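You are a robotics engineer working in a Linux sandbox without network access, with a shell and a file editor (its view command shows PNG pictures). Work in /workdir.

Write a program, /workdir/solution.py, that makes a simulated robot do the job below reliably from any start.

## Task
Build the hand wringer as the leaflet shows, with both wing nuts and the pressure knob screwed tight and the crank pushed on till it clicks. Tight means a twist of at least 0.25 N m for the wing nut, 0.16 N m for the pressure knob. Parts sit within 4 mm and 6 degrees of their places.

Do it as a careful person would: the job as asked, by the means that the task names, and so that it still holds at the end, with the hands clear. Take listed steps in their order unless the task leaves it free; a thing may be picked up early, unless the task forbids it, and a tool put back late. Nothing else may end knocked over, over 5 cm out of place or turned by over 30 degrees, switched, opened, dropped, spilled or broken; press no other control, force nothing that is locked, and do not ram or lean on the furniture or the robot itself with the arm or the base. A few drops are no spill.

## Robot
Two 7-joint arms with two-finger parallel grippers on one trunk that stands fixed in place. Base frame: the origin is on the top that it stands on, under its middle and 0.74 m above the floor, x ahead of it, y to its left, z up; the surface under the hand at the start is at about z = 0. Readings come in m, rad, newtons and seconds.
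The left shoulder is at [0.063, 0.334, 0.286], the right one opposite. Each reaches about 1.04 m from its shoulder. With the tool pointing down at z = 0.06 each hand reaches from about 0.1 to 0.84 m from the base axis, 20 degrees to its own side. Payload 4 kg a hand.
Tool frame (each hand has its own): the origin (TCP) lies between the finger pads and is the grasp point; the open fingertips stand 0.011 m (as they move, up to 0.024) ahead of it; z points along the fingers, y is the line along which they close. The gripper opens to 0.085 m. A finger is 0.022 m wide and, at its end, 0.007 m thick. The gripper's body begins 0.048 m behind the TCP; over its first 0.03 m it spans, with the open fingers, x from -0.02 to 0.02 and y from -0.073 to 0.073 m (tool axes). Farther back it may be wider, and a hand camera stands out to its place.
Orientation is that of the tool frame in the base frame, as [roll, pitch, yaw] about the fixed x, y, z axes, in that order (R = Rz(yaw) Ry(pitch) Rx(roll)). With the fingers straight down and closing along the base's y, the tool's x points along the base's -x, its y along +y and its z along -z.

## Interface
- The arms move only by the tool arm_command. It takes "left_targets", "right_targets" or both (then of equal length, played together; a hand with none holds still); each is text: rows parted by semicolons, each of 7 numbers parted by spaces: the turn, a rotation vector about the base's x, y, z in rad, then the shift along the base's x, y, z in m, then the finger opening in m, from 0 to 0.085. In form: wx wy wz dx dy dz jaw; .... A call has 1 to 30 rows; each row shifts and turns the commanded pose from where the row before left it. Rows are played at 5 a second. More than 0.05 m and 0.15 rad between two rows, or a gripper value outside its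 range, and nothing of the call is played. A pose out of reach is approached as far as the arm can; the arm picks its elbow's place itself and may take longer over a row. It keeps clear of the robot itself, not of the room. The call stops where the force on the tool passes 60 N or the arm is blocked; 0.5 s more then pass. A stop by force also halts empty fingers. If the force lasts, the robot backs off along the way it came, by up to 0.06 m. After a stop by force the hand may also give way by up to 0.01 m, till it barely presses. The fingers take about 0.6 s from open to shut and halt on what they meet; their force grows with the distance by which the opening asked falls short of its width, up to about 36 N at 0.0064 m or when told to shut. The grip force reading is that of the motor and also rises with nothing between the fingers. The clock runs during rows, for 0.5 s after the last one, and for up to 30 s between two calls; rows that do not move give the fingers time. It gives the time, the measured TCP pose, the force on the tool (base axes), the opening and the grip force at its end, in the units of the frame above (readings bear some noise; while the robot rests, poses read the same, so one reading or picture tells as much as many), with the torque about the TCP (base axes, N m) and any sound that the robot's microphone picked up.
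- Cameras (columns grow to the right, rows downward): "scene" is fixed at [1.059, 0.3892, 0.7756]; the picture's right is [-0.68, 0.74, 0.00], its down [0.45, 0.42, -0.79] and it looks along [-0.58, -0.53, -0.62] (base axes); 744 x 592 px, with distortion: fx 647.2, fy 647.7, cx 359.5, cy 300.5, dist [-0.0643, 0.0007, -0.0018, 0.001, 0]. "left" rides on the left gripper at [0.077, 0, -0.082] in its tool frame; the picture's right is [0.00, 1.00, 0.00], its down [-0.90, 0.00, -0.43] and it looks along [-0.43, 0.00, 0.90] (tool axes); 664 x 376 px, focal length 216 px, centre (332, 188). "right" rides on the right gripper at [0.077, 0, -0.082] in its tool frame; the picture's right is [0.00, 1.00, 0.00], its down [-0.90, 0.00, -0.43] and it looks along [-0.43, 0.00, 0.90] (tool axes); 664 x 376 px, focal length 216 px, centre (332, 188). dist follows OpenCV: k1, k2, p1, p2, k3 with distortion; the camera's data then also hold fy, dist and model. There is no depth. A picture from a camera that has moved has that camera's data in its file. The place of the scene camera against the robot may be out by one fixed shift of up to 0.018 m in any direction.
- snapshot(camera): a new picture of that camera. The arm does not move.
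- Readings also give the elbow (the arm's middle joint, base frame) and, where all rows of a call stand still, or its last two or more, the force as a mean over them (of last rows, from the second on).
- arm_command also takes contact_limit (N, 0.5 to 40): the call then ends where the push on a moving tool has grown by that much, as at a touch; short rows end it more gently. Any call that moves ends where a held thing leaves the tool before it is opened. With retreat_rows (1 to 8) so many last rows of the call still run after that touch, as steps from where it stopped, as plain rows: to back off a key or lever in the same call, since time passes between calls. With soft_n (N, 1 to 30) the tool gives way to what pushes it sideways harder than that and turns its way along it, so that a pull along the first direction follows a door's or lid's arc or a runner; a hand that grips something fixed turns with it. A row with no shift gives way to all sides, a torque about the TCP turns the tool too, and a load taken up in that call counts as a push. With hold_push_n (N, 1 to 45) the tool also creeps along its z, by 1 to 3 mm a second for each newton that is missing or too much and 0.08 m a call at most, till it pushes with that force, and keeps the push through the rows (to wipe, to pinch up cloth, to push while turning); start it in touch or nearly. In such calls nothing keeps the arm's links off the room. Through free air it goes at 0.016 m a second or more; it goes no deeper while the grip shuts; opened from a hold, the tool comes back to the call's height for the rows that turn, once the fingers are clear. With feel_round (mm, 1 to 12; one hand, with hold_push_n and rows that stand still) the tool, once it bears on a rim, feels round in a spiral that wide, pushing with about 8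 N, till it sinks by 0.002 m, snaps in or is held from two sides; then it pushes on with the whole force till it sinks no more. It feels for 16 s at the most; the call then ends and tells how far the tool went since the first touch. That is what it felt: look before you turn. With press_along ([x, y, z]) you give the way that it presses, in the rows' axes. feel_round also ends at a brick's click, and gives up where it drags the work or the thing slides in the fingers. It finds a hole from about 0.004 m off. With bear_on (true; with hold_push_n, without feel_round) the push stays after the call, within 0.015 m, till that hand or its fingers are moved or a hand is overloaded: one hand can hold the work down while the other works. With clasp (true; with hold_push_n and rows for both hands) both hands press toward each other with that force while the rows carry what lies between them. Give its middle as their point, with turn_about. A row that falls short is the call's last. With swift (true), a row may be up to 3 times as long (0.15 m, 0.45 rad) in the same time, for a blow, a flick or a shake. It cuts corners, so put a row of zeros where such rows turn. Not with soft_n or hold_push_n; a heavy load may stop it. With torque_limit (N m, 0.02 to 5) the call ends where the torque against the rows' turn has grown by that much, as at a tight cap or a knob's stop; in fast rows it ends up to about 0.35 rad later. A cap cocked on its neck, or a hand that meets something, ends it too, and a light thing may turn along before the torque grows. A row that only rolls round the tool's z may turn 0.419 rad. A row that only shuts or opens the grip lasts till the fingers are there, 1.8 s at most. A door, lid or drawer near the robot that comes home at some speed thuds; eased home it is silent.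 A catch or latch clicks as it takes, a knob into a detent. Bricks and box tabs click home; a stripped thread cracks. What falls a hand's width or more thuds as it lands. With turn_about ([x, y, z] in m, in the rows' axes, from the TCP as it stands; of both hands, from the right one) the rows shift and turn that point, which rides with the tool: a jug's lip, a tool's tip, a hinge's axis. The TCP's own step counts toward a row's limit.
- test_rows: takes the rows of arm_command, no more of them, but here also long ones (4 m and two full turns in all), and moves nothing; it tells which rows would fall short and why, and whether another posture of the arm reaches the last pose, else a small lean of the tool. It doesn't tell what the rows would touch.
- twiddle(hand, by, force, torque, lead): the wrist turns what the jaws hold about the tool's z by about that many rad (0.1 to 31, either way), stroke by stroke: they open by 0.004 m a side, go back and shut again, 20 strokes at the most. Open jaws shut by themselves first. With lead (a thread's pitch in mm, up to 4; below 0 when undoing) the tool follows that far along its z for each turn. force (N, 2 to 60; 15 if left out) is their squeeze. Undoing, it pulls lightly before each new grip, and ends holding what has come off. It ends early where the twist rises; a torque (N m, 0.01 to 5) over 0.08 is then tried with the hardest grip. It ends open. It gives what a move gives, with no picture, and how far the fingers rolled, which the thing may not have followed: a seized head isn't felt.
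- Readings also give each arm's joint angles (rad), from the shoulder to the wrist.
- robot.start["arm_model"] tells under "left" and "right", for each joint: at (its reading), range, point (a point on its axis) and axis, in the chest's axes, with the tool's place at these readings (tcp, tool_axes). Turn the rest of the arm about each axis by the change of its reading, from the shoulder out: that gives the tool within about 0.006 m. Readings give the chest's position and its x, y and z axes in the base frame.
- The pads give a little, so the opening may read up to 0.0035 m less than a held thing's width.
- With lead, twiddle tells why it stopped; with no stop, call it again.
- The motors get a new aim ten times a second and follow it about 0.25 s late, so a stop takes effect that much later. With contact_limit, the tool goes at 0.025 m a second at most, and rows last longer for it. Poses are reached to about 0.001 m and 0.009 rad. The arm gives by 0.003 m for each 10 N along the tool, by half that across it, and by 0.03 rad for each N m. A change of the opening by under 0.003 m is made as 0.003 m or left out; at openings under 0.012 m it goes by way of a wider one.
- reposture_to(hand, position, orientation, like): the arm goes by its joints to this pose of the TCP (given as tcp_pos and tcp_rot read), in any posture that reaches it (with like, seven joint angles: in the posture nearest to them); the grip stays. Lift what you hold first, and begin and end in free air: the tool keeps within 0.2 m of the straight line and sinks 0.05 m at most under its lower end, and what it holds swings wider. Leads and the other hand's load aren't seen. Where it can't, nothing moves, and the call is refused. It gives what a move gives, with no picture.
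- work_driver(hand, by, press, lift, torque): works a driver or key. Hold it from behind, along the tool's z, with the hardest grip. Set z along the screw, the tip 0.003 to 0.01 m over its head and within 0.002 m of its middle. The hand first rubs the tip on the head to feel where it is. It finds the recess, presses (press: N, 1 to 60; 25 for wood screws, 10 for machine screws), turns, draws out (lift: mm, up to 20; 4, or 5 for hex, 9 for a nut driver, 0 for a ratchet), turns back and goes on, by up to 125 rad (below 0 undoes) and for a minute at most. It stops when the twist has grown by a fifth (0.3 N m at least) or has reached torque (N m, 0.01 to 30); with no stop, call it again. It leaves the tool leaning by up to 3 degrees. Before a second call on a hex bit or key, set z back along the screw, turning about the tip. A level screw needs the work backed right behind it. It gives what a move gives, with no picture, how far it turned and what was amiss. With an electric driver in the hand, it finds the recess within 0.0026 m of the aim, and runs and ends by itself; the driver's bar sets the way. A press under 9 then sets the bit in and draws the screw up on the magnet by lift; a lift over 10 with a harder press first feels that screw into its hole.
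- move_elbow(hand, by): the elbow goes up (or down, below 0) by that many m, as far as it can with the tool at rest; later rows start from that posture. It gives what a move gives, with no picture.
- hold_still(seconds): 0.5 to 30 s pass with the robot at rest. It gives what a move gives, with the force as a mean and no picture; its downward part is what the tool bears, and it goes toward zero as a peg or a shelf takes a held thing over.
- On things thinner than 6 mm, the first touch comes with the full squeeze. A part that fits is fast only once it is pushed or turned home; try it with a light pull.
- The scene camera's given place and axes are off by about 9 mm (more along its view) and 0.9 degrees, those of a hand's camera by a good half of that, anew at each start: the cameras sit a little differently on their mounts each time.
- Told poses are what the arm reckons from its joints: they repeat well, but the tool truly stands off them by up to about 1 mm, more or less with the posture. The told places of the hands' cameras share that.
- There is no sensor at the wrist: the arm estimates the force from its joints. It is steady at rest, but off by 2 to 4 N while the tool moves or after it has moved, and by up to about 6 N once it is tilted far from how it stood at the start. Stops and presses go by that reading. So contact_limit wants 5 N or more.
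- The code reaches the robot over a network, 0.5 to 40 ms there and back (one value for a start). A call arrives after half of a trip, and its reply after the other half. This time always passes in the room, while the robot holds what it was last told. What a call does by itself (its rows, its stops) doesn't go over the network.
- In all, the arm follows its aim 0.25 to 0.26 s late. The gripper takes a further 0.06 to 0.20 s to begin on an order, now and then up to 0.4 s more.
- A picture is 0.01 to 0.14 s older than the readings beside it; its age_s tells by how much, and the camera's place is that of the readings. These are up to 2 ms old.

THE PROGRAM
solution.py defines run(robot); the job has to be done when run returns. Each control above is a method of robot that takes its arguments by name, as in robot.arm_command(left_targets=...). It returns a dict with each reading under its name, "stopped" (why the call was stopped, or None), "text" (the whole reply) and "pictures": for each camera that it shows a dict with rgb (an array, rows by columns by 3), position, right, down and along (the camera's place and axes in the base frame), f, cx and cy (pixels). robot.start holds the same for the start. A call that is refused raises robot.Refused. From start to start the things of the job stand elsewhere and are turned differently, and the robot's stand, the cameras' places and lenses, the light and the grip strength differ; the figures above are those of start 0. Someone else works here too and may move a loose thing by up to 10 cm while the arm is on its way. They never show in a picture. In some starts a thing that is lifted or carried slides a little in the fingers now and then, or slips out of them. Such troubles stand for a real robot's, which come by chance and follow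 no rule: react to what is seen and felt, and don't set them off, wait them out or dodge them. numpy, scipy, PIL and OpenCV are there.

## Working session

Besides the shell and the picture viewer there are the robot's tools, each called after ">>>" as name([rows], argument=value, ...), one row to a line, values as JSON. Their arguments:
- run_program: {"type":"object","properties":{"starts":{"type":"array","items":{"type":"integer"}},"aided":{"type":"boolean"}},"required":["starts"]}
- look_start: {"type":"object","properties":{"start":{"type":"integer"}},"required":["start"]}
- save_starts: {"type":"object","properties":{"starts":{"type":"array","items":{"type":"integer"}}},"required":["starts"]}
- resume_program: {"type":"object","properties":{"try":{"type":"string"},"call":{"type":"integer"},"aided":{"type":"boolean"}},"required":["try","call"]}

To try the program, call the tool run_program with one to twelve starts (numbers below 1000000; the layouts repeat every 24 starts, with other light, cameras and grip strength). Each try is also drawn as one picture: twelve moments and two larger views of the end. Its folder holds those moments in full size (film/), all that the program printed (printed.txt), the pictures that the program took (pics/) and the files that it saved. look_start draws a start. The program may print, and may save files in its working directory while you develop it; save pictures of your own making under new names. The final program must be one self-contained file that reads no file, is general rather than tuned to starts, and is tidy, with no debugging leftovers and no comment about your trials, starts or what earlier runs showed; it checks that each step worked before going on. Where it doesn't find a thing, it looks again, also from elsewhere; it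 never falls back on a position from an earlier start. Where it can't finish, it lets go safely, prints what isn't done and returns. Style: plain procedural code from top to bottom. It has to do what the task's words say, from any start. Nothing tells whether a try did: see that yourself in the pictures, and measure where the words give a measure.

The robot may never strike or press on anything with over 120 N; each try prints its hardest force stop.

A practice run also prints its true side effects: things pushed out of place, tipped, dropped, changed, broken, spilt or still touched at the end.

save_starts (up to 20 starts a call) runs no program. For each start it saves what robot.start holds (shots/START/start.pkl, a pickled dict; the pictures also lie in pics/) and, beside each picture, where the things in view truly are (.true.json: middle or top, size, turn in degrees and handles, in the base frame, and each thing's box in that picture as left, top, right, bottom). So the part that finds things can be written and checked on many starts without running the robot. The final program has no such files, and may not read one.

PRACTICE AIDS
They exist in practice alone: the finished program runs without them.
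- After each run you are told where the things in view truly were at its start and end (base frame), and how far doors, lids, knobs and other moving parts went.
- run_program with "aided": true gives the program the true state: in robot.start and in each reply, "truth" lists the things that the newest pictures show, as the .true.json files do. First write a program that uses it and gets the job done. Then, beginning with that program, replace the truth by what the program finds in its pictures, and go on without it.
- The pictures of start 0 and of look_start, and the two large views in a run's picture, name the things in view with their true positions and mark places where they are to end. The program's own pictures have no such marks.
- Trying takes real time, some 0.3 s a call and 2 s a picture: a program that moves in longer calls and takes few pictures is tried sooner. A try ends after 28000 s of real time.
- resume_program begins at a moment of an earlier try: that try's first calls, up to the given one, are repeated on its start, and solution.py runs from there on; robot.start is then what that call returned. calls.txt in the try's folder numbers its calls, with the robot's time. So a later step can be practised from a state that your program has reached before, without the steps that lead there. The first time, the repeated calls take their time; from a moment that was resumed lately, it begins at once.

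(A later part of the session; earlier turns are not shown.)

```bash
cd /workdir && cat src/c_sight.py
```

```text
# ---------------------------------------------------------------- pictures

CAMERA = shift(0.077, 0, -0.0815) @ turn(Y, -25.5) @ turn(Z, 90)
# Means and spreads of log(red / green), log(blue / green) and log(green), each less that of the wooden top.
TONES = {
    "wood": ((0.0, 0.0, -0.05), (0.065, 0.07, 0.35)),
    "green": ((-0.46, 0.08, -0.75), (0.14, 0.09, 0.33)),
    "red": ((0.72, 0.07, -1.05), (0.18, 0.12, 0.42)),
    "black": ((-0.07, 0.18, -1.2), (0.08, 0.13, 0.38)),
    "brown": ((0.15, 0.08, -0.72), (0.07, 0.09, 0.3)),
    "brass": ((0.07, -0.42, -0.65), (0.12, 0.22, 0.5)),
    "slate": ((-0.21, 0.35, -0.95), (0.08, 0.11, 0.33)),
    "steel": ((-0.14, 0.26, -0.2), (0.07, 0.1, 0.42)),
    "blue": ((-0.3, 0.44, -0.5), (0.07, 0.08, 0.35)),
    "cream": ((-0.09, 0.15, 0.0), (0.04, 0.05, 0.33)),
    "paper": ((-0.14, 0.26, 0.2), (0.06, 0.09, 0.3)),
}


def read_picture(hand, shot):
    u, _, vt = np.linalg.svd(np.array([shot["right"], shot["down"], shot["along"]]).T)
    rgb = shot["rgb"].astype(np.float32)
    red, green, blue = cv2.split(np.log(rgb + 10))
    tones = cv2.merge([red - green, blue - green, green])
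    coarse = cv2.blur(tones, (3, 3))[::4, ::4].reshape(-1, 3)
    wood = coarse[(coarse[:, 0] > 0) & (coarse[:, 0] < 0.4) & (coarse[:, 1] < -0.15) & (coarse[:, 2] > 4.6)]
    arm = STATE[hand]
    if len(wood) > 0.1 * len(coarse) or "wood" not in arm:
        arm["wood"] = np.median(wood if len(wood) else coarse, axis=0)
    picture = {"hand": hand, "tool": pose(shot["position"], u @ vt) @ inv(CAMERA), "rgb": rgb,
               "tones": tones - arm["wood"],
               "lens": np.array([[shot["f"], 0, shot["cx"] - 0.5], [0, shot["f"], shot["cy"] - 0.5], [0, 0, 1]])}
    picture["hands"] = [(hand_model(reading(h, "grip_width"), h != hand), picture["tool"] if h == hand else tool(h))
                        for h in HANDS]
    return picture


def take_picture(hand):
    shot = order("snapshot", camera=hand)["pictures"][hand]
    picture = read_picture(hand, shot)
    keep_picture(hand, shot, picture)  # DEV
    arm = STATE[hand]
    change = 0.3 * (picture["tool"] - arm["aim"])[:3, 3]
    arm["bias"], arm["aim"] = arm["bias"] + change, pose(change) @ arm["aim"]
    return picture


def camera(picture):
    return picture["tool"] @ CAMERA @ STATE[picture["hand"]]["mount"]


def pixels(picture, points):
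    """Where points, given in the camera's frame, fall in the picture."""
    return (points / np.maximum(points[..., 2:], 0.005)) @ picture["lens"][:2].T


def fill(canvas, points, value):
    outline = cv2.convexHull(np.round(points.clip(-5000, 5000) * 16).astype(np.int32))
    cv2.fillConvexPoly(canvas, outline, value, shift=4)


def open_view(picture, blockers):
    """1 where neither a hand nor one of these things covers the top, else 0."""
    free = np.ones(picture["rgb"].shape[:2], np.float32)
    to_camera = inv(camera(picture))
    for shape, T in picture["hands"] + [(SHAPES[thing["kind"]], thing["at"]) for thing in blockers]:
        for corners in shape["corners"]:
            points = apply(to_camera @ T, corners)
            if points[:, 2].min() > 0.005:
                fill(free, pixels(picture, points), 0)
    return cv2.erode(free, np.ones((3, 3)))


# ---------------------------------------------------------------- matching shapes, seen from above

def colour_shares(tones, colours):
    """For each of these colours, how likely every cell is to show it."""
    odds = {colour: (1 + cv2.transform(np.square((tones - np.float32(mean)) / np.float32(spread)), np.ones((1, 3))) / 5)
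            ** -4 / np.float32(np.prod(spread)) for colour, (mean, spread) in TONES.items()}
    rest = 0.25 * sum(odds.values()) + odds["wood"] + 0.01
    return {colour: odds[colour] / (0.75 * odds[colour] + rest - (colour == "wood") * odds["wood"]) for colour in colours}


def edge_field(image, faint):
    """Two maps that hold the edges' doubled angle; edges much stronger than faint count as one."""
    image = cv2.GaussianBlur(image, (0, 0), 0.7)
    gx, gy = (cv2.Sobel(image, cv2.CV_32F, *way, scale=0.125).reshape(*image.shape[:2], -1) for way in ((1, 0), (0, 1)))
    power = np.sum(gx * gx + gy * gy, 2) + faint ** 2
    return {"cos": np.sum(gx * gx - gy * gy, 2) / power, "sin": np.sum(2 * gx * gy, 2) / power}


def ground_maps(picture, free, middle, half, cell, colours):
    """Colours and edges of the picture, laid on the level square of 2 half + 1 cells about middle."""
    size = 2 * half + 1
    C = camera(picture)
    step = cell / 2
    low = np.asarray(middle) - (size - 0.5) * step * np.array([1, 1, 0])
    plane = np.array([[step, 0, low[0]], [0, step, low[1]], [0, 0, low[2]], [0, 0, 1]])
    H = picture["lens"] @ inv(C)[:3] @ plane
    flat = cv2.warpPerspective(np.dstack([picture["tones"], free]), H, (2 * size, 2 * size),
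                               flags=cv2.INTER_LINEAR | cv2.WARP_INVERSE_MAP)
    flat = cv2.resize(flat, (size, size), interpolation=cv2.INTER_AREA)
    cells = 2 * np.arange(size)
    ahead = H[2, 0] * cells + H[2, 1] * cells[:, None] + H[2, 2] > 0.02
    seen = cv2.erode(np.float32((flat[..., 3] > 0.99) & ahead), np.ones((3, 3)))
    tones = np.ascontiguousarray(flat[..., :3])
    maps = colour_shares(tones, colours) | edge_field(tones, 0.04)
    if colours == {"wood"}:
        disc = cv2.getStructuringElement(cv2.MORPH_ELLIPSE, (2 * round(0.007 / cell) + 1,) * 2)
        dark = cv2.morphologyEx(tones[..., 2], cv2.MORPH_BLACKHAT, disc)
        maps["spot"] = (2.5 * (dark - 1.5 * cv2.GaussianBlur(dark, (0, 0), 0.008 / cell))).clip(0, 1)
    return {name: np.float32(values * seen) for name, values in maps.items()}, seen


def stencil(shape, T, eye, middle, cell):
    """What the shape at T adds to the ground maps of a camera at eye, as weights about middle."""
    def cast(points):
        points = apply(T, points)
        return (eye + (points - eye) * (eye[2] - middle[2]) / (eye[2] - points[:, 2:]).clip(0.02) - middle)[:, :2] / cell

    half = min(int(np.abs(cast(shape["points"])).max()) + 5, 150)
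    names = list(dict.fromkeys(shape["colours"]))
    labels, sketch = np.zeros((2, 6 * half + 3, 6 * half + 3), np.uint8)
    local_eye = apply(inv(T), eye)
    for piece in np.argsort([-np.linalg.norm(corners.mean(0) - local_eye) for corners in shape["corners"]]):
        outline, name = 3 * (cast(shape["corners"][piece]) + half) + 1, shape["colours"][piece]
        fill(labels, outline, names.index(name) + 1)
        fill(sketch, outline, names.index(name) + 1 + int(piece) * (name == "wood"))
    spots = np.zeros((2 * half + 1,) * 2, np.float32)
    for place, normal, radius in shape["holes"]:
        if normal @ unit(local_eye - place) > 0.5:
            spot = cast(place[None])[0] + half
            cv2.circle(sketch, np.round(3 * spot + 1).astype(int), round(3 * radius / cell), 9, -1)
            cv2.circle(spots, np.round(spot).astype(int), 1, 1, -1)

    def shrink(canvas):
        return cv2.resize(np.float32(canvas), spots.shape, interpolation=cv2.INTER_AREA)

    masks = {name: shrink(labels == i + 1) for i, name in enumerate(names)}
    weights = edge_field(shrink(sketch), 0.2)
    total = np.hypot(weights["cos"], weights["sin"]).sum() + 1e-6
    weights = {name: 1.5 * (values - cv2.GaussianBlur(values, (0, 0), 2.5)) / total for name, values in weights.items()}
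    body = sum(masks.values())
    roots = {name: np.sqrt(mask.sum() + 1e-6) for name, mask in masks.items()}
    ring = cv2.dilate(body, np.ones((7, 7))) - cv2.dilate(body, np.ones((3, 3)))
    for name, mask in masks.items():
        share = roots[name] / sum(roots.values())
        weights[name] = share * (mask / roots[name] ** 2 - (name != "wood") * ring / (ring.sum() + 1e-6))
    if names == ["wood"]:
        weights["wood"] *= 0.5
        weights["spot"] = 0.5 * spots / (spots.sum() + 1e-6)
    return weights, body / (body.sum() + 1e-6)


def correlate(values, weights, reach):
    """The weighted sums of a map, for every shift of the weights by up to reach cells from its middle."""
    keep = reach + len(weights) // 2
    spare = len(values) // 2 - keep
    values = values[spare:spare + 2 * keep + 1, spare:spare + 2 * keep + 1] if spare >= 0 else np.pad(values, -spare)
    return cv2.matchTemplate(values, np.float32(weights), cv2.TM_CCORR)


def resting(kind, down, place, yaw):
    """The pose of a thing that lies with this direction of its own pointing down, its middle over place."""
    shape = SHAPES[kind]
    T = turn(Z, yaw) @ (turn(X, 180) if down[2] == 1 else turn_onto(down, -Z)) @ pose(-shape["middle"])
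    return shift(place[0], place[1], place[2] - lowest(shape, T)) @ T


def rest_poses(kind, place, floor, degrees):
    return [resting(kind, down, (place[0], place[1], floor), yaw) for down, period in RESTS[kind]
            for yaw in np.linspace(0, period, int(period / degrees) + 1, endpoint=False)]


def sweep(kind, pictures, middle, reach, blockers, count):
    """The likeliest places of a kind within reach of middle, judged from all the pictures laid over each other."""
    shape = SHAPES[kind]
    cell = 0.002 if shape["radius"] < 0.14 and reach < 0.3 else 0.003
    middle = np.array([middle[0], middle[1], LEVELS[kind]])
    cells = int(reach / cell)
    half = cells + int(shape["radius"] / cell) + 6
    grid = np.arange(-half, half + 1) * cell
    sums, total = {}, 1e-3
    for picture in pictures:
        maps, seen = ground_maps(picture, open_view(picture, blockers), middle, half, cell, set(shape["colours"]))
        x, y, z = camera(picture)[:3, 3] - middle
        weight = np.float32(seen * (z * z / ((grid - x) ** 2 + (grid[:, None] - y) ** 2 + z * z)) ** 3)
        sums = {name: sums.get(name, 0) + values * weight for name, values in maps.items()}
        total = total + weight
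    maps = {name: values / total for name, values in sums.items()}
    poses = rest_poses(kind, middle, 0, np.degrees(0.009 / shape["radius"]))
    best, which = np.full((2 * cells + 1,) * 2, -1.0, np.float32), np.zeros((2 * cells + 1,) * 2, int)
    for number, T in enumerate(poses):
        weights = stencil(shape, T, middle + 50 * Z, middle, cell)[0]
        score = sum(correlate(maps[name], values, cells) for name, values in weights.items())
        which[score > best] = number
        best = np.maximum(best, score)
    places = []
    for _ in range(count):
        row, column = np.unravel_index(best.argmax(), best.shape)
        places.append(shift((column - cells) * cell, (row - cells) * cell) @ poses[which[row, column]])
        log("  sweep", kind, "%.2f" % best.max(), apply(places[-1], shape["middle"]))  # DEV
        cv2.circle(best, (int(column), int(row)), int(0.025 / cell), -1, -1)
    return places


def match(kind, poses, pictures, blockers, reach):
    """Slides each of the poses over the pictures by up to reach; gives (score, pose) pairs, the best first."""
    shape = SHAPES[kind]
    cell = float(np.clip(shape["radius"] / 40, 0.0012, 0.004))
    middle = apply(poses[0], shape["middle"])
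    middle[2] = min(middle[2], LEVELS[kind]) if kind == "frame" else middle[2]
    cells = int(reach / cell)
    views = [(camera(picture)[:3, 3], *ground_maps(picture, open_view(picture, blockers), middle,
                                                   cells + int(1.7 * shape["radius"] / cell) + 8, cell,
                                                   set(shape["colours"]))) for picture in pictures]
    found = []
    for T in poses:
        score, cover = 0, 0
        for eye, maps, seen in views:
            weights, body = stencil(shape, T, eye, middle, cell)
            score = score + sum(correlate(maps[name], values, cells) for name, values in weights.items())
            cover = cover + correlate(seen, body, cells)
        score = score / np.maximum(cover, 0.6 * len(views))
        row, column = np.unravel_index(score.argmax(), score.shape)
        found.append((float(score.max()), shift((column - cells) * cell, (row - cells) * cell) @ T))
    return sorted(found, key=lambda pair: -pair[0])


# ---------------------------------------------------------------- fitting edges

def visible_edges(picture, shape, T, C, blockers):
    """The edge samples of a shape at T that a camera at C sees."""
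    eye = apply(inv(T), C[:3, 3])
    front = [np.sum((eye - shape["at"]) * shape[normal], 1) > 0 for normal in ("n1", "n2")]
    index = np.flatnonzero((front[0] != front[1]) | (front[0] & front[1] & shape["sharp"]))
    points = apply(inv(C) @ T, shape["at"][index])
    spot = pixels(picture, points)
    index = index[(points[:, 2] > 0.02) & np.all((spot > 4) & (spot < np.subtract(picture["rgb"].shape[1::-1], 5)), 1)]
    for other, B in [(shape, T), *blockers]:
        points, eye = apply(inv(B) @ T, shape["at"][index]), apply(inv(B), C[:3, 3])
        if len(index) and np.linalg.norm(np.cross(unit(points - eye), other["middle"] - eye), axis=1).min() < other["radius"]:
            index = index[~hidden(other, points, eye)]
    return index


def trace_edges(picture, shape, T, C, blockers, radius):
    """Seeks the picture's edge across each visible sample: gives samples, spots found, normals, weights, lengths."""
    index = visible_edges(picture, shape, T, C, blockers)
    if not len(index):
        return np.zeros((0, 3)), np.zeros((0, 2)), np.zeros((0, 2)), np.zeros(0), np.zeros(0)
    points = shape["at"][index]
    spot = pixels(picture, apply(inv(C) @ T, points))
    along = pixels(picture, apply(inv(C) @ T, points + 1e-4 * shape["tangent"][index])) - spot
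    length = np.minimum(np.linalg.norm(along, axis=1) * 1e4 * shape["length"][index], 4)
    along = unit(along + 1e-12)
    across = along[:, ::-1] * (-1, 1)
    steps = np.arange(-radius - 1, radius + 1.01, 0.5)
    profile = sum(cv2.remap(picture["rgb"], np.float32((spot + k * along)[:, None] + steps[:, None] * across[:, None]),
                            None, cv2.INTER_CUBIC, borderMode=cv2.BORDER_REPLICATE) for k in (-1, 0, 1)) / 3
    slope, steps = np.linalg.norm(profile[:, 2:] - profile[:, :-2], axis=2), steps[1:-1]
    inner = slope[:, 1:-1]
    merit = np.minimum(inner, 40) * np.exp(-0.5 * (steps[1:-1] / (0.6 * radius)) ** 2) * (
        (inner >= slope[:, 2:]) & (inner > slope[:, :-2]))
    peak, rows = merit.argmax(1) + 1, np.arange(len(index))
    before, top, after = slope[rows, peak - 1], slope[rows, peak], slope[rows, peak + 1]
    offset = steps[peak] + (0.25 * (before - after) / np.minimum(before - 2 * top + after, -1e-6)).clip(-0.5, 0.5)
    strength = ((top - 5) / 20).clip(0, 1) * (merit.max(1) > 0)
    return points, spot + offset[:, None] * across, across, strength, length


def fit_edges(scene, spread, radii):
    """Finds the offsets, each expected within its spread, at which the shapes' edges lie on those of the pictures.

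    scene(offsets) lists (picture, shape, its pose, the camera's pose, what may hide it). Gives the offsets, the share
    of the edges that were found, and the offsets' uncertainty.
    """
    spread = np.asarray(spread, float)
    x = np.zeros(len(spread))
    for radius in radii:
        traces = [trace_edges(*view, radius) for view in scene(x * spread)]

        def misses(values):
            return np.concatenate([np.sum((pixels(picture, apply(inv(C) @ T, points)) - spots) * across, 1)
                                   for (picture, _, T, C, _), (points, spots, across, _, _)
                                   in zip(scene(values * spread), traces)])

        strength, length = (np.concatenate([trace[k] for trace in traces]) for k in (3, 4))
        start = misses(x)
        slopes = np.array([(misses(x + 0.01 * e) - start) / 0.01 for e in np.eye(len(x))]).T
        change = np.zeros(len(x))
        for _ in range(6):
            weight = strength * length / 3 / (1 + ((start + slopes @ change) / (0.35 * radius)) ** 2) ** 2
            weight = weight / (0.5 + 0.15 * radius) ** 2
            stiffness = slopes.T @ (slopes * weight[:, None]) + np.eye(len(x))
            change = -np.linalg.solve(stiffness, slopes.T @ (weight * start) + x)
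        x = x + change
    found = np.sum(length * np.sqrt(strength) * np.exp(-0.5 * ((start + slopes @ change) / 0.6) ** 2))
    return x * spread, found / max(length.sum(), 30), np.sqrt(np.diag(np.linalg.inv(stiffness))) * spread


def scan_edges(shape, poses, views):
    """How well the edges that show at the first of the poses lie on those of the pictures at each of them."""
    scores = np.zeros(len(poses))
    for picture, C, hiding in views:
        index = visible_edges(picture, shape, poses[0], C, hiding)
        if len(index):
            moves = inv(C) @ np.array(poses)
            spots, ahead = (pixels(picture, points @ moves[:, :3, :3].transpose(0, 2, 1) + moves[:, None, :3, 3])
                            for points in (shape["at"][index], shape["at"][index] + 1e-4 * shape["tangent"][index]))
            along = ahead - spots
            length = np.minimum(np.linalg.norm(along[0], axis=1) * 1e4 * shape["length"][index], 4)
            doubled = 2 * np.arctan2(along[..., 0], -along[..., 1])
            cos, sin = (cv2.remap(values, np.float32(spots), None, cv2.INTER_LINEAR)
                        for values in edge_field(picture["rgb"], 7).values())
            scores += (cos * np.cos(doubled) + sin * np.sin(doubled)) @ length
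    return scores


def models(things):
    return [(SHAPES[thing["kind"]], thing["at"]) for thing in things]


def fit_pose(kind, T, pictures, blockers, spread=(0.004, 0.004, 0.004, 0.03, 0.03, 0.15), radii=(5, 3, 2, 1.5)):
    """Refines the pose of a thing at rest; gives the pose and the share of its edges that were found."""
    shape = SHAPES[kind]
    middle = apply(T, shape["middle"])

    def moved(offsets):
        return about(middle, nudge(offsets)) @ T

    views = [(picture, camera(picture), picture["hands"] + models(blockers)) for picture in pictures]
    offsets, share, _ = fit_edges(lambda x: [(p, shape, moved(x), C, hiding) for p, C, hiding in views], spread, radii)
    return moved(offsets), share


def calibrate(hand, pictures, frame):
    """Finds how the camera sits on the hand from pictures of the frame; gives the frame's pose for this hand."""
    arm = STATE[hand]
    mount = arm["mount"]

    def scene(x):
        T = frame @ nudge(x[6:])
        return [(p, SHAPES["frame"], T, p["tool"] @ CAMERA @ mount @ nudge(x[:6]), p["hands"]) for p in pictures]

    offsets, share, _ = fit_edges(scene, [0.006] * 3 + [0.012] * 3 + [0.01, 0.01, 0.001, 0.002, 0.002, 0.05],
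                                  (12, 10, 8, 6, 5, 4, 3, 2, 1.5))
    arm["mount"] = mount @ nudge(offsets[:6])
    log("calibrated", hand, offsets[:3] / MM, offsets[3:6], offsets[6:9] / MM, offsets[9:], share)  # DEV
    return frame @ nudge(offsets[6:]), share
```

```bash
cd /workdir && cat src/d_survey.py
```

```text
# ---------------------------------------------------------------- looking about

def view_pose(target, far, heading, slant):
    """The tool's pose at which the camera sees target from so far, so many degrees off the upright."""
    return (pose(target) @ turn(Z, heading) @ turn(Y, -slant) @ shift(z=far) @ turn(Y, 13.5) @ DOWN
            @ pose(-CAMERA[:3, 3]))


def can_stand(hand, T):
    """The posture for T if the hand has room there, else None."""
    joints = posture(hand, T, reading(hand, "joint angles"))
    free = joints is not None and links_clear(hand, joints, reading(other_hand(hand), "joint angles"))
    return joints if free and way_clear(hand, [T], 0.025, STATE["floor"] + 0.01) else None


def look_from(hand, poses):
    """Takes a picture from the first of these poses that the hand can get to; gives a list of one picture or none."""
    for T in poses:
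        joints = can_stand(hand, T)
        if joints is not None and travel(hand, T, joints):
            return [take_picture(hand)]
    return []


def look_down(hand, target, far, headings, slant=13.5):
    """Takes a picture of a place, from as nearly above it as the arm allows."""
    toward = unit((STATE[hand]["shoulder"] - target) * (1, 1, 0))
    return look_from(hand, [view_pose(target + step * toward, far, heading, slant)
                            for step in (0, 0.04, -0.04, 0.08, -0.08, 0.12, 0.18, 0.24, 0.32) for heading in headings])


def heading_of(direction):
    return np.degrees(np.arctan2(direction[1], direction[0]))


def find_frame():
    """Seeks the wringer's frame in front of the robot; gives its rough pose and the pictures taken."""
    pictures = []
    for x, y in ((0.35, -0.38), (0.35, -0.2), (0.55, -0.3), (0.35, -0.6), (0.35, 0), (0.2, -0.4)):
        pictures += look_down("right", np.array([x, y, 0]), 0.44, (90, 120, 60))
        if len(pictures) < 2:
            continue
        found = []
        for T in sweep("frame", pictures, (0.4, -0.25), 0.45, [], 2):
            middle = apply(T, SHAPES["frame"]["middle"])
            poses = [about(middle, turn(Z, half + yaw)) @ T for half in (0, 180) for yaw in (-4, -2, 0, 2, 4)]
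            found += match("frame", poses, pictures, [], 0.04)
        score, T = max(found, key=lambda pair: pair[0])
        log("frame", score, T[:3, 3], heading_of(T[:3, 0]))  # DEV
        if score > 0.6:
            return T, pictures
    raise RuntimeError("the wringer's frame wasn't found")


def survey():
    """Finds the frame, calibrates both hand cameras on it and takes pictures of the whole top."""
    park("left")
    rough, pictures = find_frame()
    frame = {"kind": "frame", "at": rough}
    STATE["things"].append(frame)
    front = heading_of(rough[:3, 0])
    for hand, side in (("right", -1), ("left", 1)):
        views = []
        for heading, slant in ((0, 0), (90, 25), (180, 10), (270, 25)):
            heading = front + 90 - side * heading + 180 * (side > 0)
            views += look_down(hand, apply(rough, (0.012, 0, 0.05)), 0.34, (heading, heading + 20, heading - 20), slant)
        STATE[hand]["frame"], share = calibrate(hand, views, frame["at"])
        if share < 0.5:
            raise RuntimeError(f"the {hand} camera couldn't be calibrated")
        frame["at"] = STATE["right"]["frame"]
        for x, y in ((0.18, 0.1), (0.16, 0.3), (0.08, 0.48), (-0.05, 0.27)):
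            heading = front + 90 * side
            views += look_down(hand, apply(rough, (x, side * y, 0)), 0.4, (heading, heading + 30, heading - 30))
        pictures += views
        park(hand)
    return pictures


def middle_of(thing):
    return apply(thing["at"], SHAPES[thing["kind"]]["middle"])


def all_of(*kinds):
    return [thing for thing in STATE["things"] if thing["kind"] in kinds]


def screens(*but):
    """The things that hide parts rather than bear them."""
    return [thing for thing in loose_things(but) if thing["kind"] not in ("feed board", "rack", "roller rest")]


def best_views(pictures, kind, T, blockers, count=3):
    """The pictures that show a thing at T most fully and most closely."""
    shape = SHAPES[kind]
    points = apply(T, shape["at"][::len(shape["at"]) // 25])
    merits = []
    for picture in pictures:
        C = camera(picture)
        local = apply(inv(C), points)
        spots = pixels(picture, local)
        shown = (local[:, 2] > 0.03) & np.all((spots > 6) & (spots < np.subtract(picture["rgb"].shape[1::-1], 7)), 1)
        for other, B in picture["hands"] + models(blockers):
            shown &= ~hidden(other, apply(inv(B), points), apply(inv(B), C[:3, 3]))
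        offset = C[:3, 3] - points.mean(0)
        merits.append(shown.mean() ** 3 * abs(offset[2]) / np.linalg.norm(offset) ** 2.5)
    return [pictures[i] for i in np.argsort(merits)[::-1][:count] if merits[i] > 0.15 * max(merits)]


def floors_under(kind, place):
    """The heights at which a thing over this place may rest."""
    floors = [0.0, FLOORS.get(kind, 0.0)]
    for thing in loose_things():
        if thing["kind"] not in (kind, "leaflet", "roller rest") and SHAPES[thing["kind"]]["radius"] > 0.06:
            spot = apply(inv(thing["at"]), place)[:2]
            floors += [0.001 + thing["at"][2, 3] if thing["kind"] == "drip pan" else high[2] + thing["at"][2, 3]
                       for low, high in SHAPES[thing["kind"]]["bounds"]
                       if np.all(spot > low[:2] - 0.008) and np.all(spot < high[:2] + 0.008)]
    return [floor for i, floor in enumerate(floors)
            if floor < 0.03 and all(abs(floor - other) > 0.0045 for other in floors[:i])]


def examine(kind, rough, pictures, blockers):
    """Tries the ways in which a thing may lie near a rough pose; gives the best as a thing with its score."""
    shape = SHAPES[kind]
    middle = apply(rough, shape["middle"])
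    views = best_views(pictures, kind, rough, blockers)
    if not views:
        return {"kind": kind, "at": rough, "score": 0.0}
    if shape["radius"] < 0.06:
        poses = [T for floor in floors_under(kind, middle) for T in rest_poses(kind, middle, floor, 16)]
    else:
        poses = [shift(z=floor - lowest(shape, rough)) @ about(middle, turn(Z, half + yaw)) @ rough
                 for floor in floors_under(kind, middle) for half in (0, 180) for yaw in (-4, -2, 0, 2, 4)]
    starts = []
    for _, T in match(kind, poses, views, blockers, 0.012):
        if len(starts) < 4 and all(angle(T, other) > 20 or distance(T, other) > 0.004 for other in starts):
            starts.append(T)
    return max((judge(kind, T, views, blockers) for T in starts), key=lambda thing: thing["score"])


def judge(kind, start, views, blockers):
    """Fits a pose to the pictures and scores it by colours, outline and edges."""
    shape = SHAPES[kind]
    tip, sink = (0.04, 0.001) if shape["radius"] < 0.06 else (0.002, 0.0004)
    T, share = fit_pose(kind, start, views, blockers, (0.004, 0.004, sink, tip, tip, 0.15), (3, 2, 2, 1.5))
    afloat = max(0.0, abs(lowest(shape, T) - lowest(shape, start)) - 0.002)
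    score = match(kind, [T], views, blockers, 0)[0][0] + share - 50 * afloat
    log("    judge", kind, apply(T, SHAPES[kind]["middle"]), T[2, :3], "%.0f" % heading_of(T[:3, 0]), "score %.2f share %.2f" % (score, share))  # DEV
    return {"kind": kind, "at": T, "score": score}


def overlap(a, b):
    """Whether two findings claim the same piece of the top."""
    return (np.linalg.norm((middle_of(a) - middle_of(b))[:2]) < 0.014
            or clearance(SHAPES[a["kind"]], a["at"], SHAPES[b["kind"]], b["at"], 0.001) < -0.005)


def find_leaflet(pictures, frame):
    shape = SHAPES["leaflet"]
    found = []
    for T in sweep("leaflet", pictures, middle_of(frame), 0.6, [frame], 3):
        if T[:3, 0] @ frame["at"][:3, 0] < 0:
            T = about(apply(T, shape["middle"]), turn(Z, 180)) @ T
        for slide in (-0.03, 0, 0.03):
            found.append(fit_pose("leaflet", T @ shift(y=slide), pictures, [frame], (0.02, 0.02, 1e-4, 1e-4, 1e-4, 0.05),
                                  (12, 8, 5, 3, 2)))
    T, share = max(found, key=lambda pair: pair[1])
    return {"kind": "leaflet", "at": T, "score": share}


def find_rack(pictures, blockers):
    """Finds the rack under the two washers."""
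    first, second = (middle_of(washer) for washer in all_of("washer"))
    found = []
    for a, b in ((first, second), (second, first)):
        T = pose((a + b) * (0.5, 0.5, 0)) @ turn(Z, heading_of(b - a) - 90) @ shift(y=0.03515)
        views = best_views(pictures, "rack", T, blockers, 4)
        found += [judge("rack", T, views, blockers)] if views else []
    return max(found, key=lambda thing: thing["score"])


COUNTS = ({"top bar": 1, "lower roller": 1, "upper roller": 1, "leaf spring": 1, "drip pan": 1, "feed board": 1},
          {"lower bearing": 2, "upper bearing": 2, "washer": 2, "wing nut": 2, "pressure knob": 1, "crank": 1})


def take_stock(pictures):
    """Finds the parts that aren't known yet in the pictures, the long ones first."""
    frame = all_of("frame")[0]
    for counts in COUNTS:
        blockers = screens()
        found = []
        for kind, count in counts.items():
            if len(all_of(kind)) < count:
                places = sweep(kind, pictures, apply(frame["at"], (0.05, 0, 0)), 0.66, blockers, count + 2)
                found += [examine(kind, T, pictures, blockers) for T in places]
        for thing in sorted(found, key=lambda thing: -thing["score"]):
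            log("  found", thing["kind"], middle_of(thing), "%.2f" % thing["score"])  # DEV
            if (len(all_of(thing["kind"])) < counts[thing["kind"]] and thing["score"] > 0.8
                    and not any(overlap(thing, other) for other in STATE["things"])):
                STATE["things"].append(thing)


def map_the_top():
    """Finds the frame, the leaflet, every part and what the parts lie on."""
    pictures = survey()
    frame = all_of("frame")[0]
    STATE["things"].append(find_leaflet([p for p in pictures if p["hand"] == "right"], frame))
    STATE["floor"] = 0.05
    take_stock(pictures)
    missing = [kind for counts in COUNTS for kind, count in counts.items() if len(all_of(kind)) < count]
    if missing:
        raise RuntimeError("not found: " + ", ".join(missing))
    STATE["things"].append(find_rack(pictures, all_of("frame", "leaflet")))
    lower, upper = (thing["at"] for thing in all_of("lower roller") + all_of("upper roller"))
    STATE["things"].append({"kind": "roller rest",
                            "at": pose((lower + upper)[:3, 3] * (0.5, 0.5, 0)) @ turn(Z, heading_of(lower[:3, 0]))})
    STATE["top"] = ConvexHull([middle_of(thing)[:2] for thing in STATE["things"] if thing["kind"] != "leaflet"]).equations


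def refind(thing, pictures, reach):
    """Seeks a thing within reach of where it was; tells whether it was found."""
    kind, blockers = thing["kind"], screens(thing)
    places = [thing["at"]] if lowest(SHAPES[kind], thing["at"]) < 0.03 else []
    for T in sweep(kind, pictures, middle_of(thing), reach, blockers, 2):
        if not places or np.linalg.norm((apply(T, SHAPES[kind]["middle"]) - middle_of(thing))[:2]) > 0.008:
            places.append(T)
    found = [examine(kind, T, pictures, blockers) for T in places]
    found = [one for one in found if one["score"] > 1.25 and not any(overlap(one, other) for other in blockers)]
    if found:
        best = max(found, key=lambda one: one["score"] - np.linalg.norm(middle_of(one) - middle_of(thing)))
        log("refound", kind, "%.2f" % best["score"], "moved", (middle_of(best) - middle_of(thing)) / MM, "%.1f" % angle(best["at"], thing["at"]), "low %.1f" % (lowest(SHAPES[kind], best["at"]) / MM))  # DEV
        thing.update(best, lost=False)
    return bool(found)
```

```bash
cd /workdir && cat src/e_plan.py
```

```text
# ---------------------------------------------------------------- choosing grips

def fan(centre, closing, width, pointing, angles, bites, cost=0.0, use="", gaps=(7, 3.5)):
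    """Grips that close on centre along one line, the fingers pointing as given and turned about it by the angles.

    A bite is how far the fingertips reach past centre, a gap how far each pad stands off before it closes.
    """
    grips = []
    for degrees, bite, gap, side in itertools.product(angles, bites, gaps, (1, -1)):
        z, y = apply(turn(closing, degrees), pointing), side * closing
        place = np.array(centre) * MM + z * (bite * MM - fingertip(width * MM))
        grips.append({"at": pose(place, np.array([np.cross(y, z), y, z]).T), "width": width * MM, "use": use,
                      "opening": (width + 2 * gap) * MM, "cost": cost + 0.3 * bites.index(bite) + 0.8 * gaps.index(gap)})
    return grips


def along_fans(offsets, height, width, bite, balance=0):
    """Grips across a long part, best near its point of balance."""
    return [grip for y in offsets
            for grip in fan((0, y, height), X, width, -Z, (0, -15, 15, -30, 30), (bite,), abs(y - balance) / 40)]


@functools.cache
def grips_of(kind):
    around = range(0, 360, 45)
    if "bearing" in kind:
        grips = [grip for x in (0, 6, -6) for grip in fan((x, 0, 13), Y, 29.6, -Z, (*around, 20, -20), (1, 5), abs(x) / 60)]
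        grips += [grip for y in (9, -9) for grip in fan((0, y, 13), X, 37, -Z, around, (3,), 1.5, "carry")]
    elif "roller" in kind:
        grips = along_fans((0, 14, -14, 25, -25), 0, 40, 7, 8 * (kind == "lower roller"))
    elif kind == "drip pan":
        grips = along_fans((14, -14, 25, -25), 15, 57.6, 6) + along_fans((55, -55), 15, 57.6, 6)
    elif kind == "leaf spring":
        grips = along_fans((0, 20, -20), 17, 24, 8)
    elif kind == "top bar":
        grips = along_fans((0, 30, -30), 6, 56, 4)
    elif kind == "feed board":
        grips = along_fans((0, 50, -50, 80, -80), 5.3, 44, 3.5)
        grips += [grip for y in (0, 35, -35, 65, -65)
                  for grip in fan((11, y, 5.35), Z, 10.7, -X, (0, 30, -30, 45, -45, 60, -60, 70, -70), (11,), gaps=(7,))]
    elif kind == "washer":
        grips = fan((0, 0, 1.25), Y, 22.2, -Z, (0,), (4.5,)) + fan((0, 0, 1.25), Y, 22.2, -Z, (0,), (0.8,), 5)
    elif kind == "wing nut":
        grips = fan((0, 0, 6), Y, 18, -Z, (0,), (3,), use="screw") + fan((0, 0, 6), Y, 18, -Z, around[1:], (3,), 0.5)
        grips += fan((0, 0, 16.5), X, 37.5, -Z, around, (4,), 1)
    elif kind == "pressure knob":
        grips = fan((0, 0, 42), Y, 34, -Z, (0,), (9,), use="screw")
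        grips += fan((0, 0, 42), Y, 34, -Z, (*around[1:], 58, -58, 72, -72), (5,), 0.5)
    else:
        grips = fan((0, 18.5, 0), Z, 25, X, (*around, 20, -20, 160, 200), (7,))
        grips += fan((0, 12, 0), X, 25, -Z, around, (6,))
        grips += [grip for closing, pointing in ((Z, X), (X, Z))
                  for grip in fan((0, 40, -55), closing, 19, pointing, around, (5,), 2, "carry")]
    return [grip for grip in grips
            if clearance(hand_model(grip["width"] + 0.003), grip["at"], SHAPES[kind], np.eye(4), 0.001) > 0.0003]


def likenesses(kind):
    """The turns after which a part looks the same."""
    count = {"washer": 12, "pressure knob": 12, "lower roller": 1, "crank": 1}.get(kind, 2)
    return [turn(Z, 360 * i / count) for i in range(count)]


def place_at(T, rise=0.04, way=Z, short=0.0, use=None, others=None, on=()):
    """A place for a part: its pose, the way out of it and how far, how far short of it the part may be let go, the
    grips that may be used, other poses that will do (each with its cost), and the things to measure against."""
    return {"poses": others or [(0.0, T)], "at": T, "rise": rise, "way": way, "short": short, "use": use, "on": on}


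def fits(grip, T, place, things):
    """What it costs to hold a part at T with this grip, and how far short of T the hand has to stop; None if it can't."""
    hand, opened = T @ grip["at"], hand_model(grip["opening"])
    tilt = between(hand[:3, 2], -Z)
    if tilt > 92 or lowest(hand_model(grip["width"]), hand) < 0.0003 or lowest(opened, hand) < 0.0003:
        return None
    for short in np.arange(0, place["short"] + 1e-6, 0.002):
        end = pose(short * place["way"]) @ hand
        if not is_clear(opened, end, 0.0012, things):
            continue
        path = line(end, pose(place["rise"] * place["way"]) @ hand, 0.025) + line(end, end @ shift(z=-0.06), 0.025)
        if not all(is_clear(opened, B, 0.0012, things) for B in path):
            return None
        tight = sum(not is_clear(opened, end, margin, things) for margin in (0.003, 0.006))
        return (tilt / 40) ** 2 + 0.5 * tight + 50 * short, short
    return None


def stances(kind, place, things, hands=HANDS, grips=None):
    """For each hand and grip, the cheapest way to hold a part at this place: {(hand, grip's number): stance}."""
    found = {}
    for number, grip in enumerate(grips_of(kind)) if grips is None else grips:
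        if place["use"] is not None and grip["use"] != place["use"]:
            continue
        for (extra, base), likeness in itertools.product(place["poses"], likenesses(kind)):
            T = base @ likeness
            end = T @ grip["at"]
            if end[2, 2] > 0.04:
                continue
            room = False
            for hand in hands:
                q, strain = postures(hand, end)
                ends = (end @ shift(z=-0.075), pose(place["rise"] * place["way"]) @ end)
                if not len(q) or not all(len(postures(hand, B)[0]) for B in ends):
                    continue
                room = fits(grip, T, place, things) if room is False else room
                joints = next((q[i] for i in strain.argsort()[:12] if room and links_clear(hand, q[i])), None)
                if joints is not None:
                    cost = extra + room[0] + 0.4 * strain.min() + 0.5 * (0.7 - joints[3]).clip(0)
                    if cost < found.get((hand, number), {"cost": np.inf})["cost"]:
                        found[hand, number] = {"hand": hand, "grip": grip, "at": T, "cost": cost, "short": room[1],
                                               "joints": joints, "place": place}
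    return found


def cheapest_pair(starts, ends):
    """The cheapest grip that serves at both ends of a move, as (cost, stance at the start, stance at the end)."""
    pairs = [(starts[key]["cost"] + ends[key]["cost"] + ends[key]["grip"]["cost"] + 0.7 * (key[0] == "left"),
              starts[key], ends[key]) for key in starts if key in ends]
    return min(pairs, key=lambda pair: pair[0], default=None)


def free_spots(thing, room):
    """Places on the top with so much room round them, those near the thing and the frame first."""
    frame = all_of("frame")[0]["at"]
    spots = apply(frame, [(x, y, 0) for x in np.arange(-0.2, 0.31, 0.02) for y in np.arange(-0.5, 0.51, 0.02)])
    spots = spots[(spots[:, :2] @ STATE["top"][:, :2].T + STATE["top"][:, 2]).max(1) < -0.01]
    for other in loose_things([thing]):
        low, high = SHAPES[other["kind"]]["points"].min(0), SHAPES[other["kind"]]["points"].max(0)
        local = apply(inv(other["at"]), spots + 0.01 * Z)
        spots = spots[np.linalg.norm(local - local.clip(low, high), axis=1) > room + 0.03 * (high[2] > 0.1)]
    order_by = np.linalg.norm(spots - middle_of(thing), axis=1) + 1.5 * np.linalg.norm(spots - frame[:3, 3], axis=1)
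    chosen = []
    for spot in spots[order_by.argsort()]:
        if all(np.linalg.norm(spot - other) > 0.07 for other in chosen):
            chosen.append(spot)
    return chosen[:4]


def only(kind, found):
    return [(number, grips_of(kind)[number]) for number in sorted({number for _, number in found})]


def lies_on(kind, down, found):
    """Whether one of these grips clears the top when the part lies with this direction down."""
    T = resting(kind, down, (0, 0, 0), 0)
    return [number for (number, grip), likeness in itertools.product(only(kind, found), likenesses(kind))
            if (T @ likeness @ grip["at"])[2, 2] < -0.5 and fits(grip, T @ likeness, place_at(T), [])]


def plan_stopover(thing, starts, ends):
    """A place at which to set a part down so that it can be taken with a better grip, or by the other hand."""
    kind, things = thing["kind"], loose_things([thing])
    shape = SHAPES[kind]
    places = []
    downs = [down for down, _ in RESTS[kind]]
    downs = [down for down in downs if lies_on(kind, down, starts)]
    onward = [down for down in downs if ends is None or lies_on(kind, down, ends)]
    if not onward:
        now = -thing["at"][2, :3]
        onward = [down for down in downs if between(down, now) > 60][:1]
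    spots = free_spots(thing, shape["radius"] + 0.04) or free_spots(thing, min(shape["radius"] + 0.02, 0.06))
    for spot, down, yaw in itertools.product(spots, onward, range(0, 360, 45)):
        T = resting(kind, down, spot, yaw)
        if is_clear(shape, T, 0.015, things):
            places.append((place_at(T, short=0.004), ends is not None and bool(lies_on(kind, down, ends))))
    found = []
    for place, last in places:
        pair = cheapest_pair(starts, stances(kind, place, things, {hand for hand, _ in starts}, only(kind, starts)))
        after = pair and last and cheapest_pair(stances(kind, place, things, HANDS, only(kind, ends)), ends)
        if pair and (after or not last):
            found.append((pair[0] + (after[0] if last else 20), *pair[1:]))
            if len(found) > 3:
                break
    return min(found, key=lambda pair: pair[0], default=None)


def plan_handover(thing, starts, ends):
    """A pose in the air at which one hand can take a part from the other: (first stance, giving, taking, last stance)."""
    pairs = sorted(((a["cost"] + a["grip"]["cost"] + b["cost"] + b["grip"]["cost"], a, b) for a in starts.values()
                    for b in ends.values() if a["hand"] != b["hand"]), key=lambda pair: pair[0])
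    for _, first, last in pairs[:150]:
        for likeness in likenesses(thing["kind"]):
            give, take = likeness @ first["grip"]["at"], last["grip"]["at"]
            giver, taker = hand_model(first["grip"]["opening"]), hand_model(last["grip"]["opening"])
            if any(clearance(giver, give @ shift(z=-a), taker, take @ shift(z=-b), 0.012) < 0.012
                   for a, b in ((0, 0), (0, 0.03), (0, 0.07), (0.03, 0), (0.07, 0))):
                continue
            options = []
            for x, y, yaw in itertools.product((0.4, 0.5), (-0.1, 0.05, 0.2), range(0, 360, 30)):
                T = shift(x, y, 0.3) @ turn(Z, yaw) @ DOWN @ inv(give)
                ways = [postures(stance["hand"], T @ grip @ shift(z=-back))
                        for back in (0, 0.075) for stance, grip in ((first, give), (last, take))]
                if all(len(q) for q, _ in ways):
                    a, b = (q[strain.argmin()] for q, strain in ways[:2])
                    if links_clear(first["hand"], a, b) and links_clear(last["hand"], b, a):
                        options.append((sum(strain.min() for _, strain in ways), T, a, b))
            if options:
                _, T, a, b = min(options, key=lambda option: option[0])
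                return first, {**first, "at": T @ likeness, "joints": a}, {**last, "at": T, "joints": b}, last
    return None


def plan_move(thing, goal):
    """The stances of the next move toward the goal; the last one's place is the goal if the move gets there."""
    kind, things = thing["kind"], loose_things([thing])
    starts = stances(kind, place_at(thing["at"]), things)
    ends = goal and stances(kind, goal, things)
    log("plan", kind, len(starts), ends and len(ends))  # DEV
    if not starts:
        return None
    if goal and not ends:
        raise RuntimeError(f"no hand can get the {kind} to its place")
    pair = goal and cheapest_pair(starts, ends)
    if not pair and kind == "feed board" and goal:
        stages = plan_handover(thing, starts, ends)
        if stages:
            return stages
    pair = pair or plan_stopover(thing, starts, ends)
    if not pair:
        raise RuntimeError(f"no grip was found that brings the {kind} to its place")
    return pair[1:]


STEPS = [("drip pan", 0), ("lower bearing", -1), ("lower bearing", 1), ("lower roller", 0), ("upper roller", 0),
         ("upper bearing", -1), ("upper bearing", 1), ("leaf spring", 0), ("top bar", 0), ("washer", -1), ("washer", 1),
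         ("wing nut", -1), ("wing nut", 1), ("pressure knob", 0), ("feed board", 0), ("crank", 0)]
# Each kind's seat in the frame (x, y, z), the height from which it goes down, and how far it may slide by itself.
SEATS = {"drip pan": (0, 0, 15.1, 173, 0), "lower bearing": (0, 112.1, 55.6, 173, 40), "lower roller": (0, 0, 77.3, 182, 0),
         "upper roller": (0, 0, 117.2, 182, 0), "upper bearing": (0, 112.1, 111.8, 173, 24),
         "leaf spring": (0, 0, 137.8, 173, 0), "top bar": (0, 0, 164.7, 201, 0), "washer": (-19, 112, 176.7, 202, 8),
         "wing nut": (-19, 112, 179.2, 202, 0), "pressure knob": (0, 0, 161, 193, 0), "feed board": (56, 0, 80.7, 104, 0)}


def goal_of(kind, side):
    """The place of a part in the wringer."""
    frame = all_of("frame")[0]
    if kind == "crank":
        roller = all_of("lower roller")[0]
        T = pose(apply(roller["at"], (0, 0.148, 0)), frame["at"][:3, :3])
        return place_at(T, 0.025, T[:3, 1], use="", on=[frame, roller],
                        others=[(abs(a) / 90, T @ turn(Y, a)) for a in (0, 45, -45, 68, -68, 90, -90)])
    x, y, z, top, short = np.array(SEATS[kind]) * MM
    T = frame["at"] @ shift(x * (side or 1), y * side, z)
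    use = "screw" if kind in ("wing nut", "pressure knob") else ""
    on = [frame] + [bar for bar in all_of("top bar") if bar.get("fitted")]
    if kind == "pressure knob":
        T = T @ pose(apply(inv(frame["at"]), on[1]["at"][:3, 3]) * (1, 1, 0))
    return place_at(T, top - z, short=short, use=use, on=on)


def knob_socket():
    rack = all_of("rack")[0]
    return place_at(rack["at"] @ shift(0, 0.0581, 0.0105), 0.032, short=0.002, on=[rack])
```

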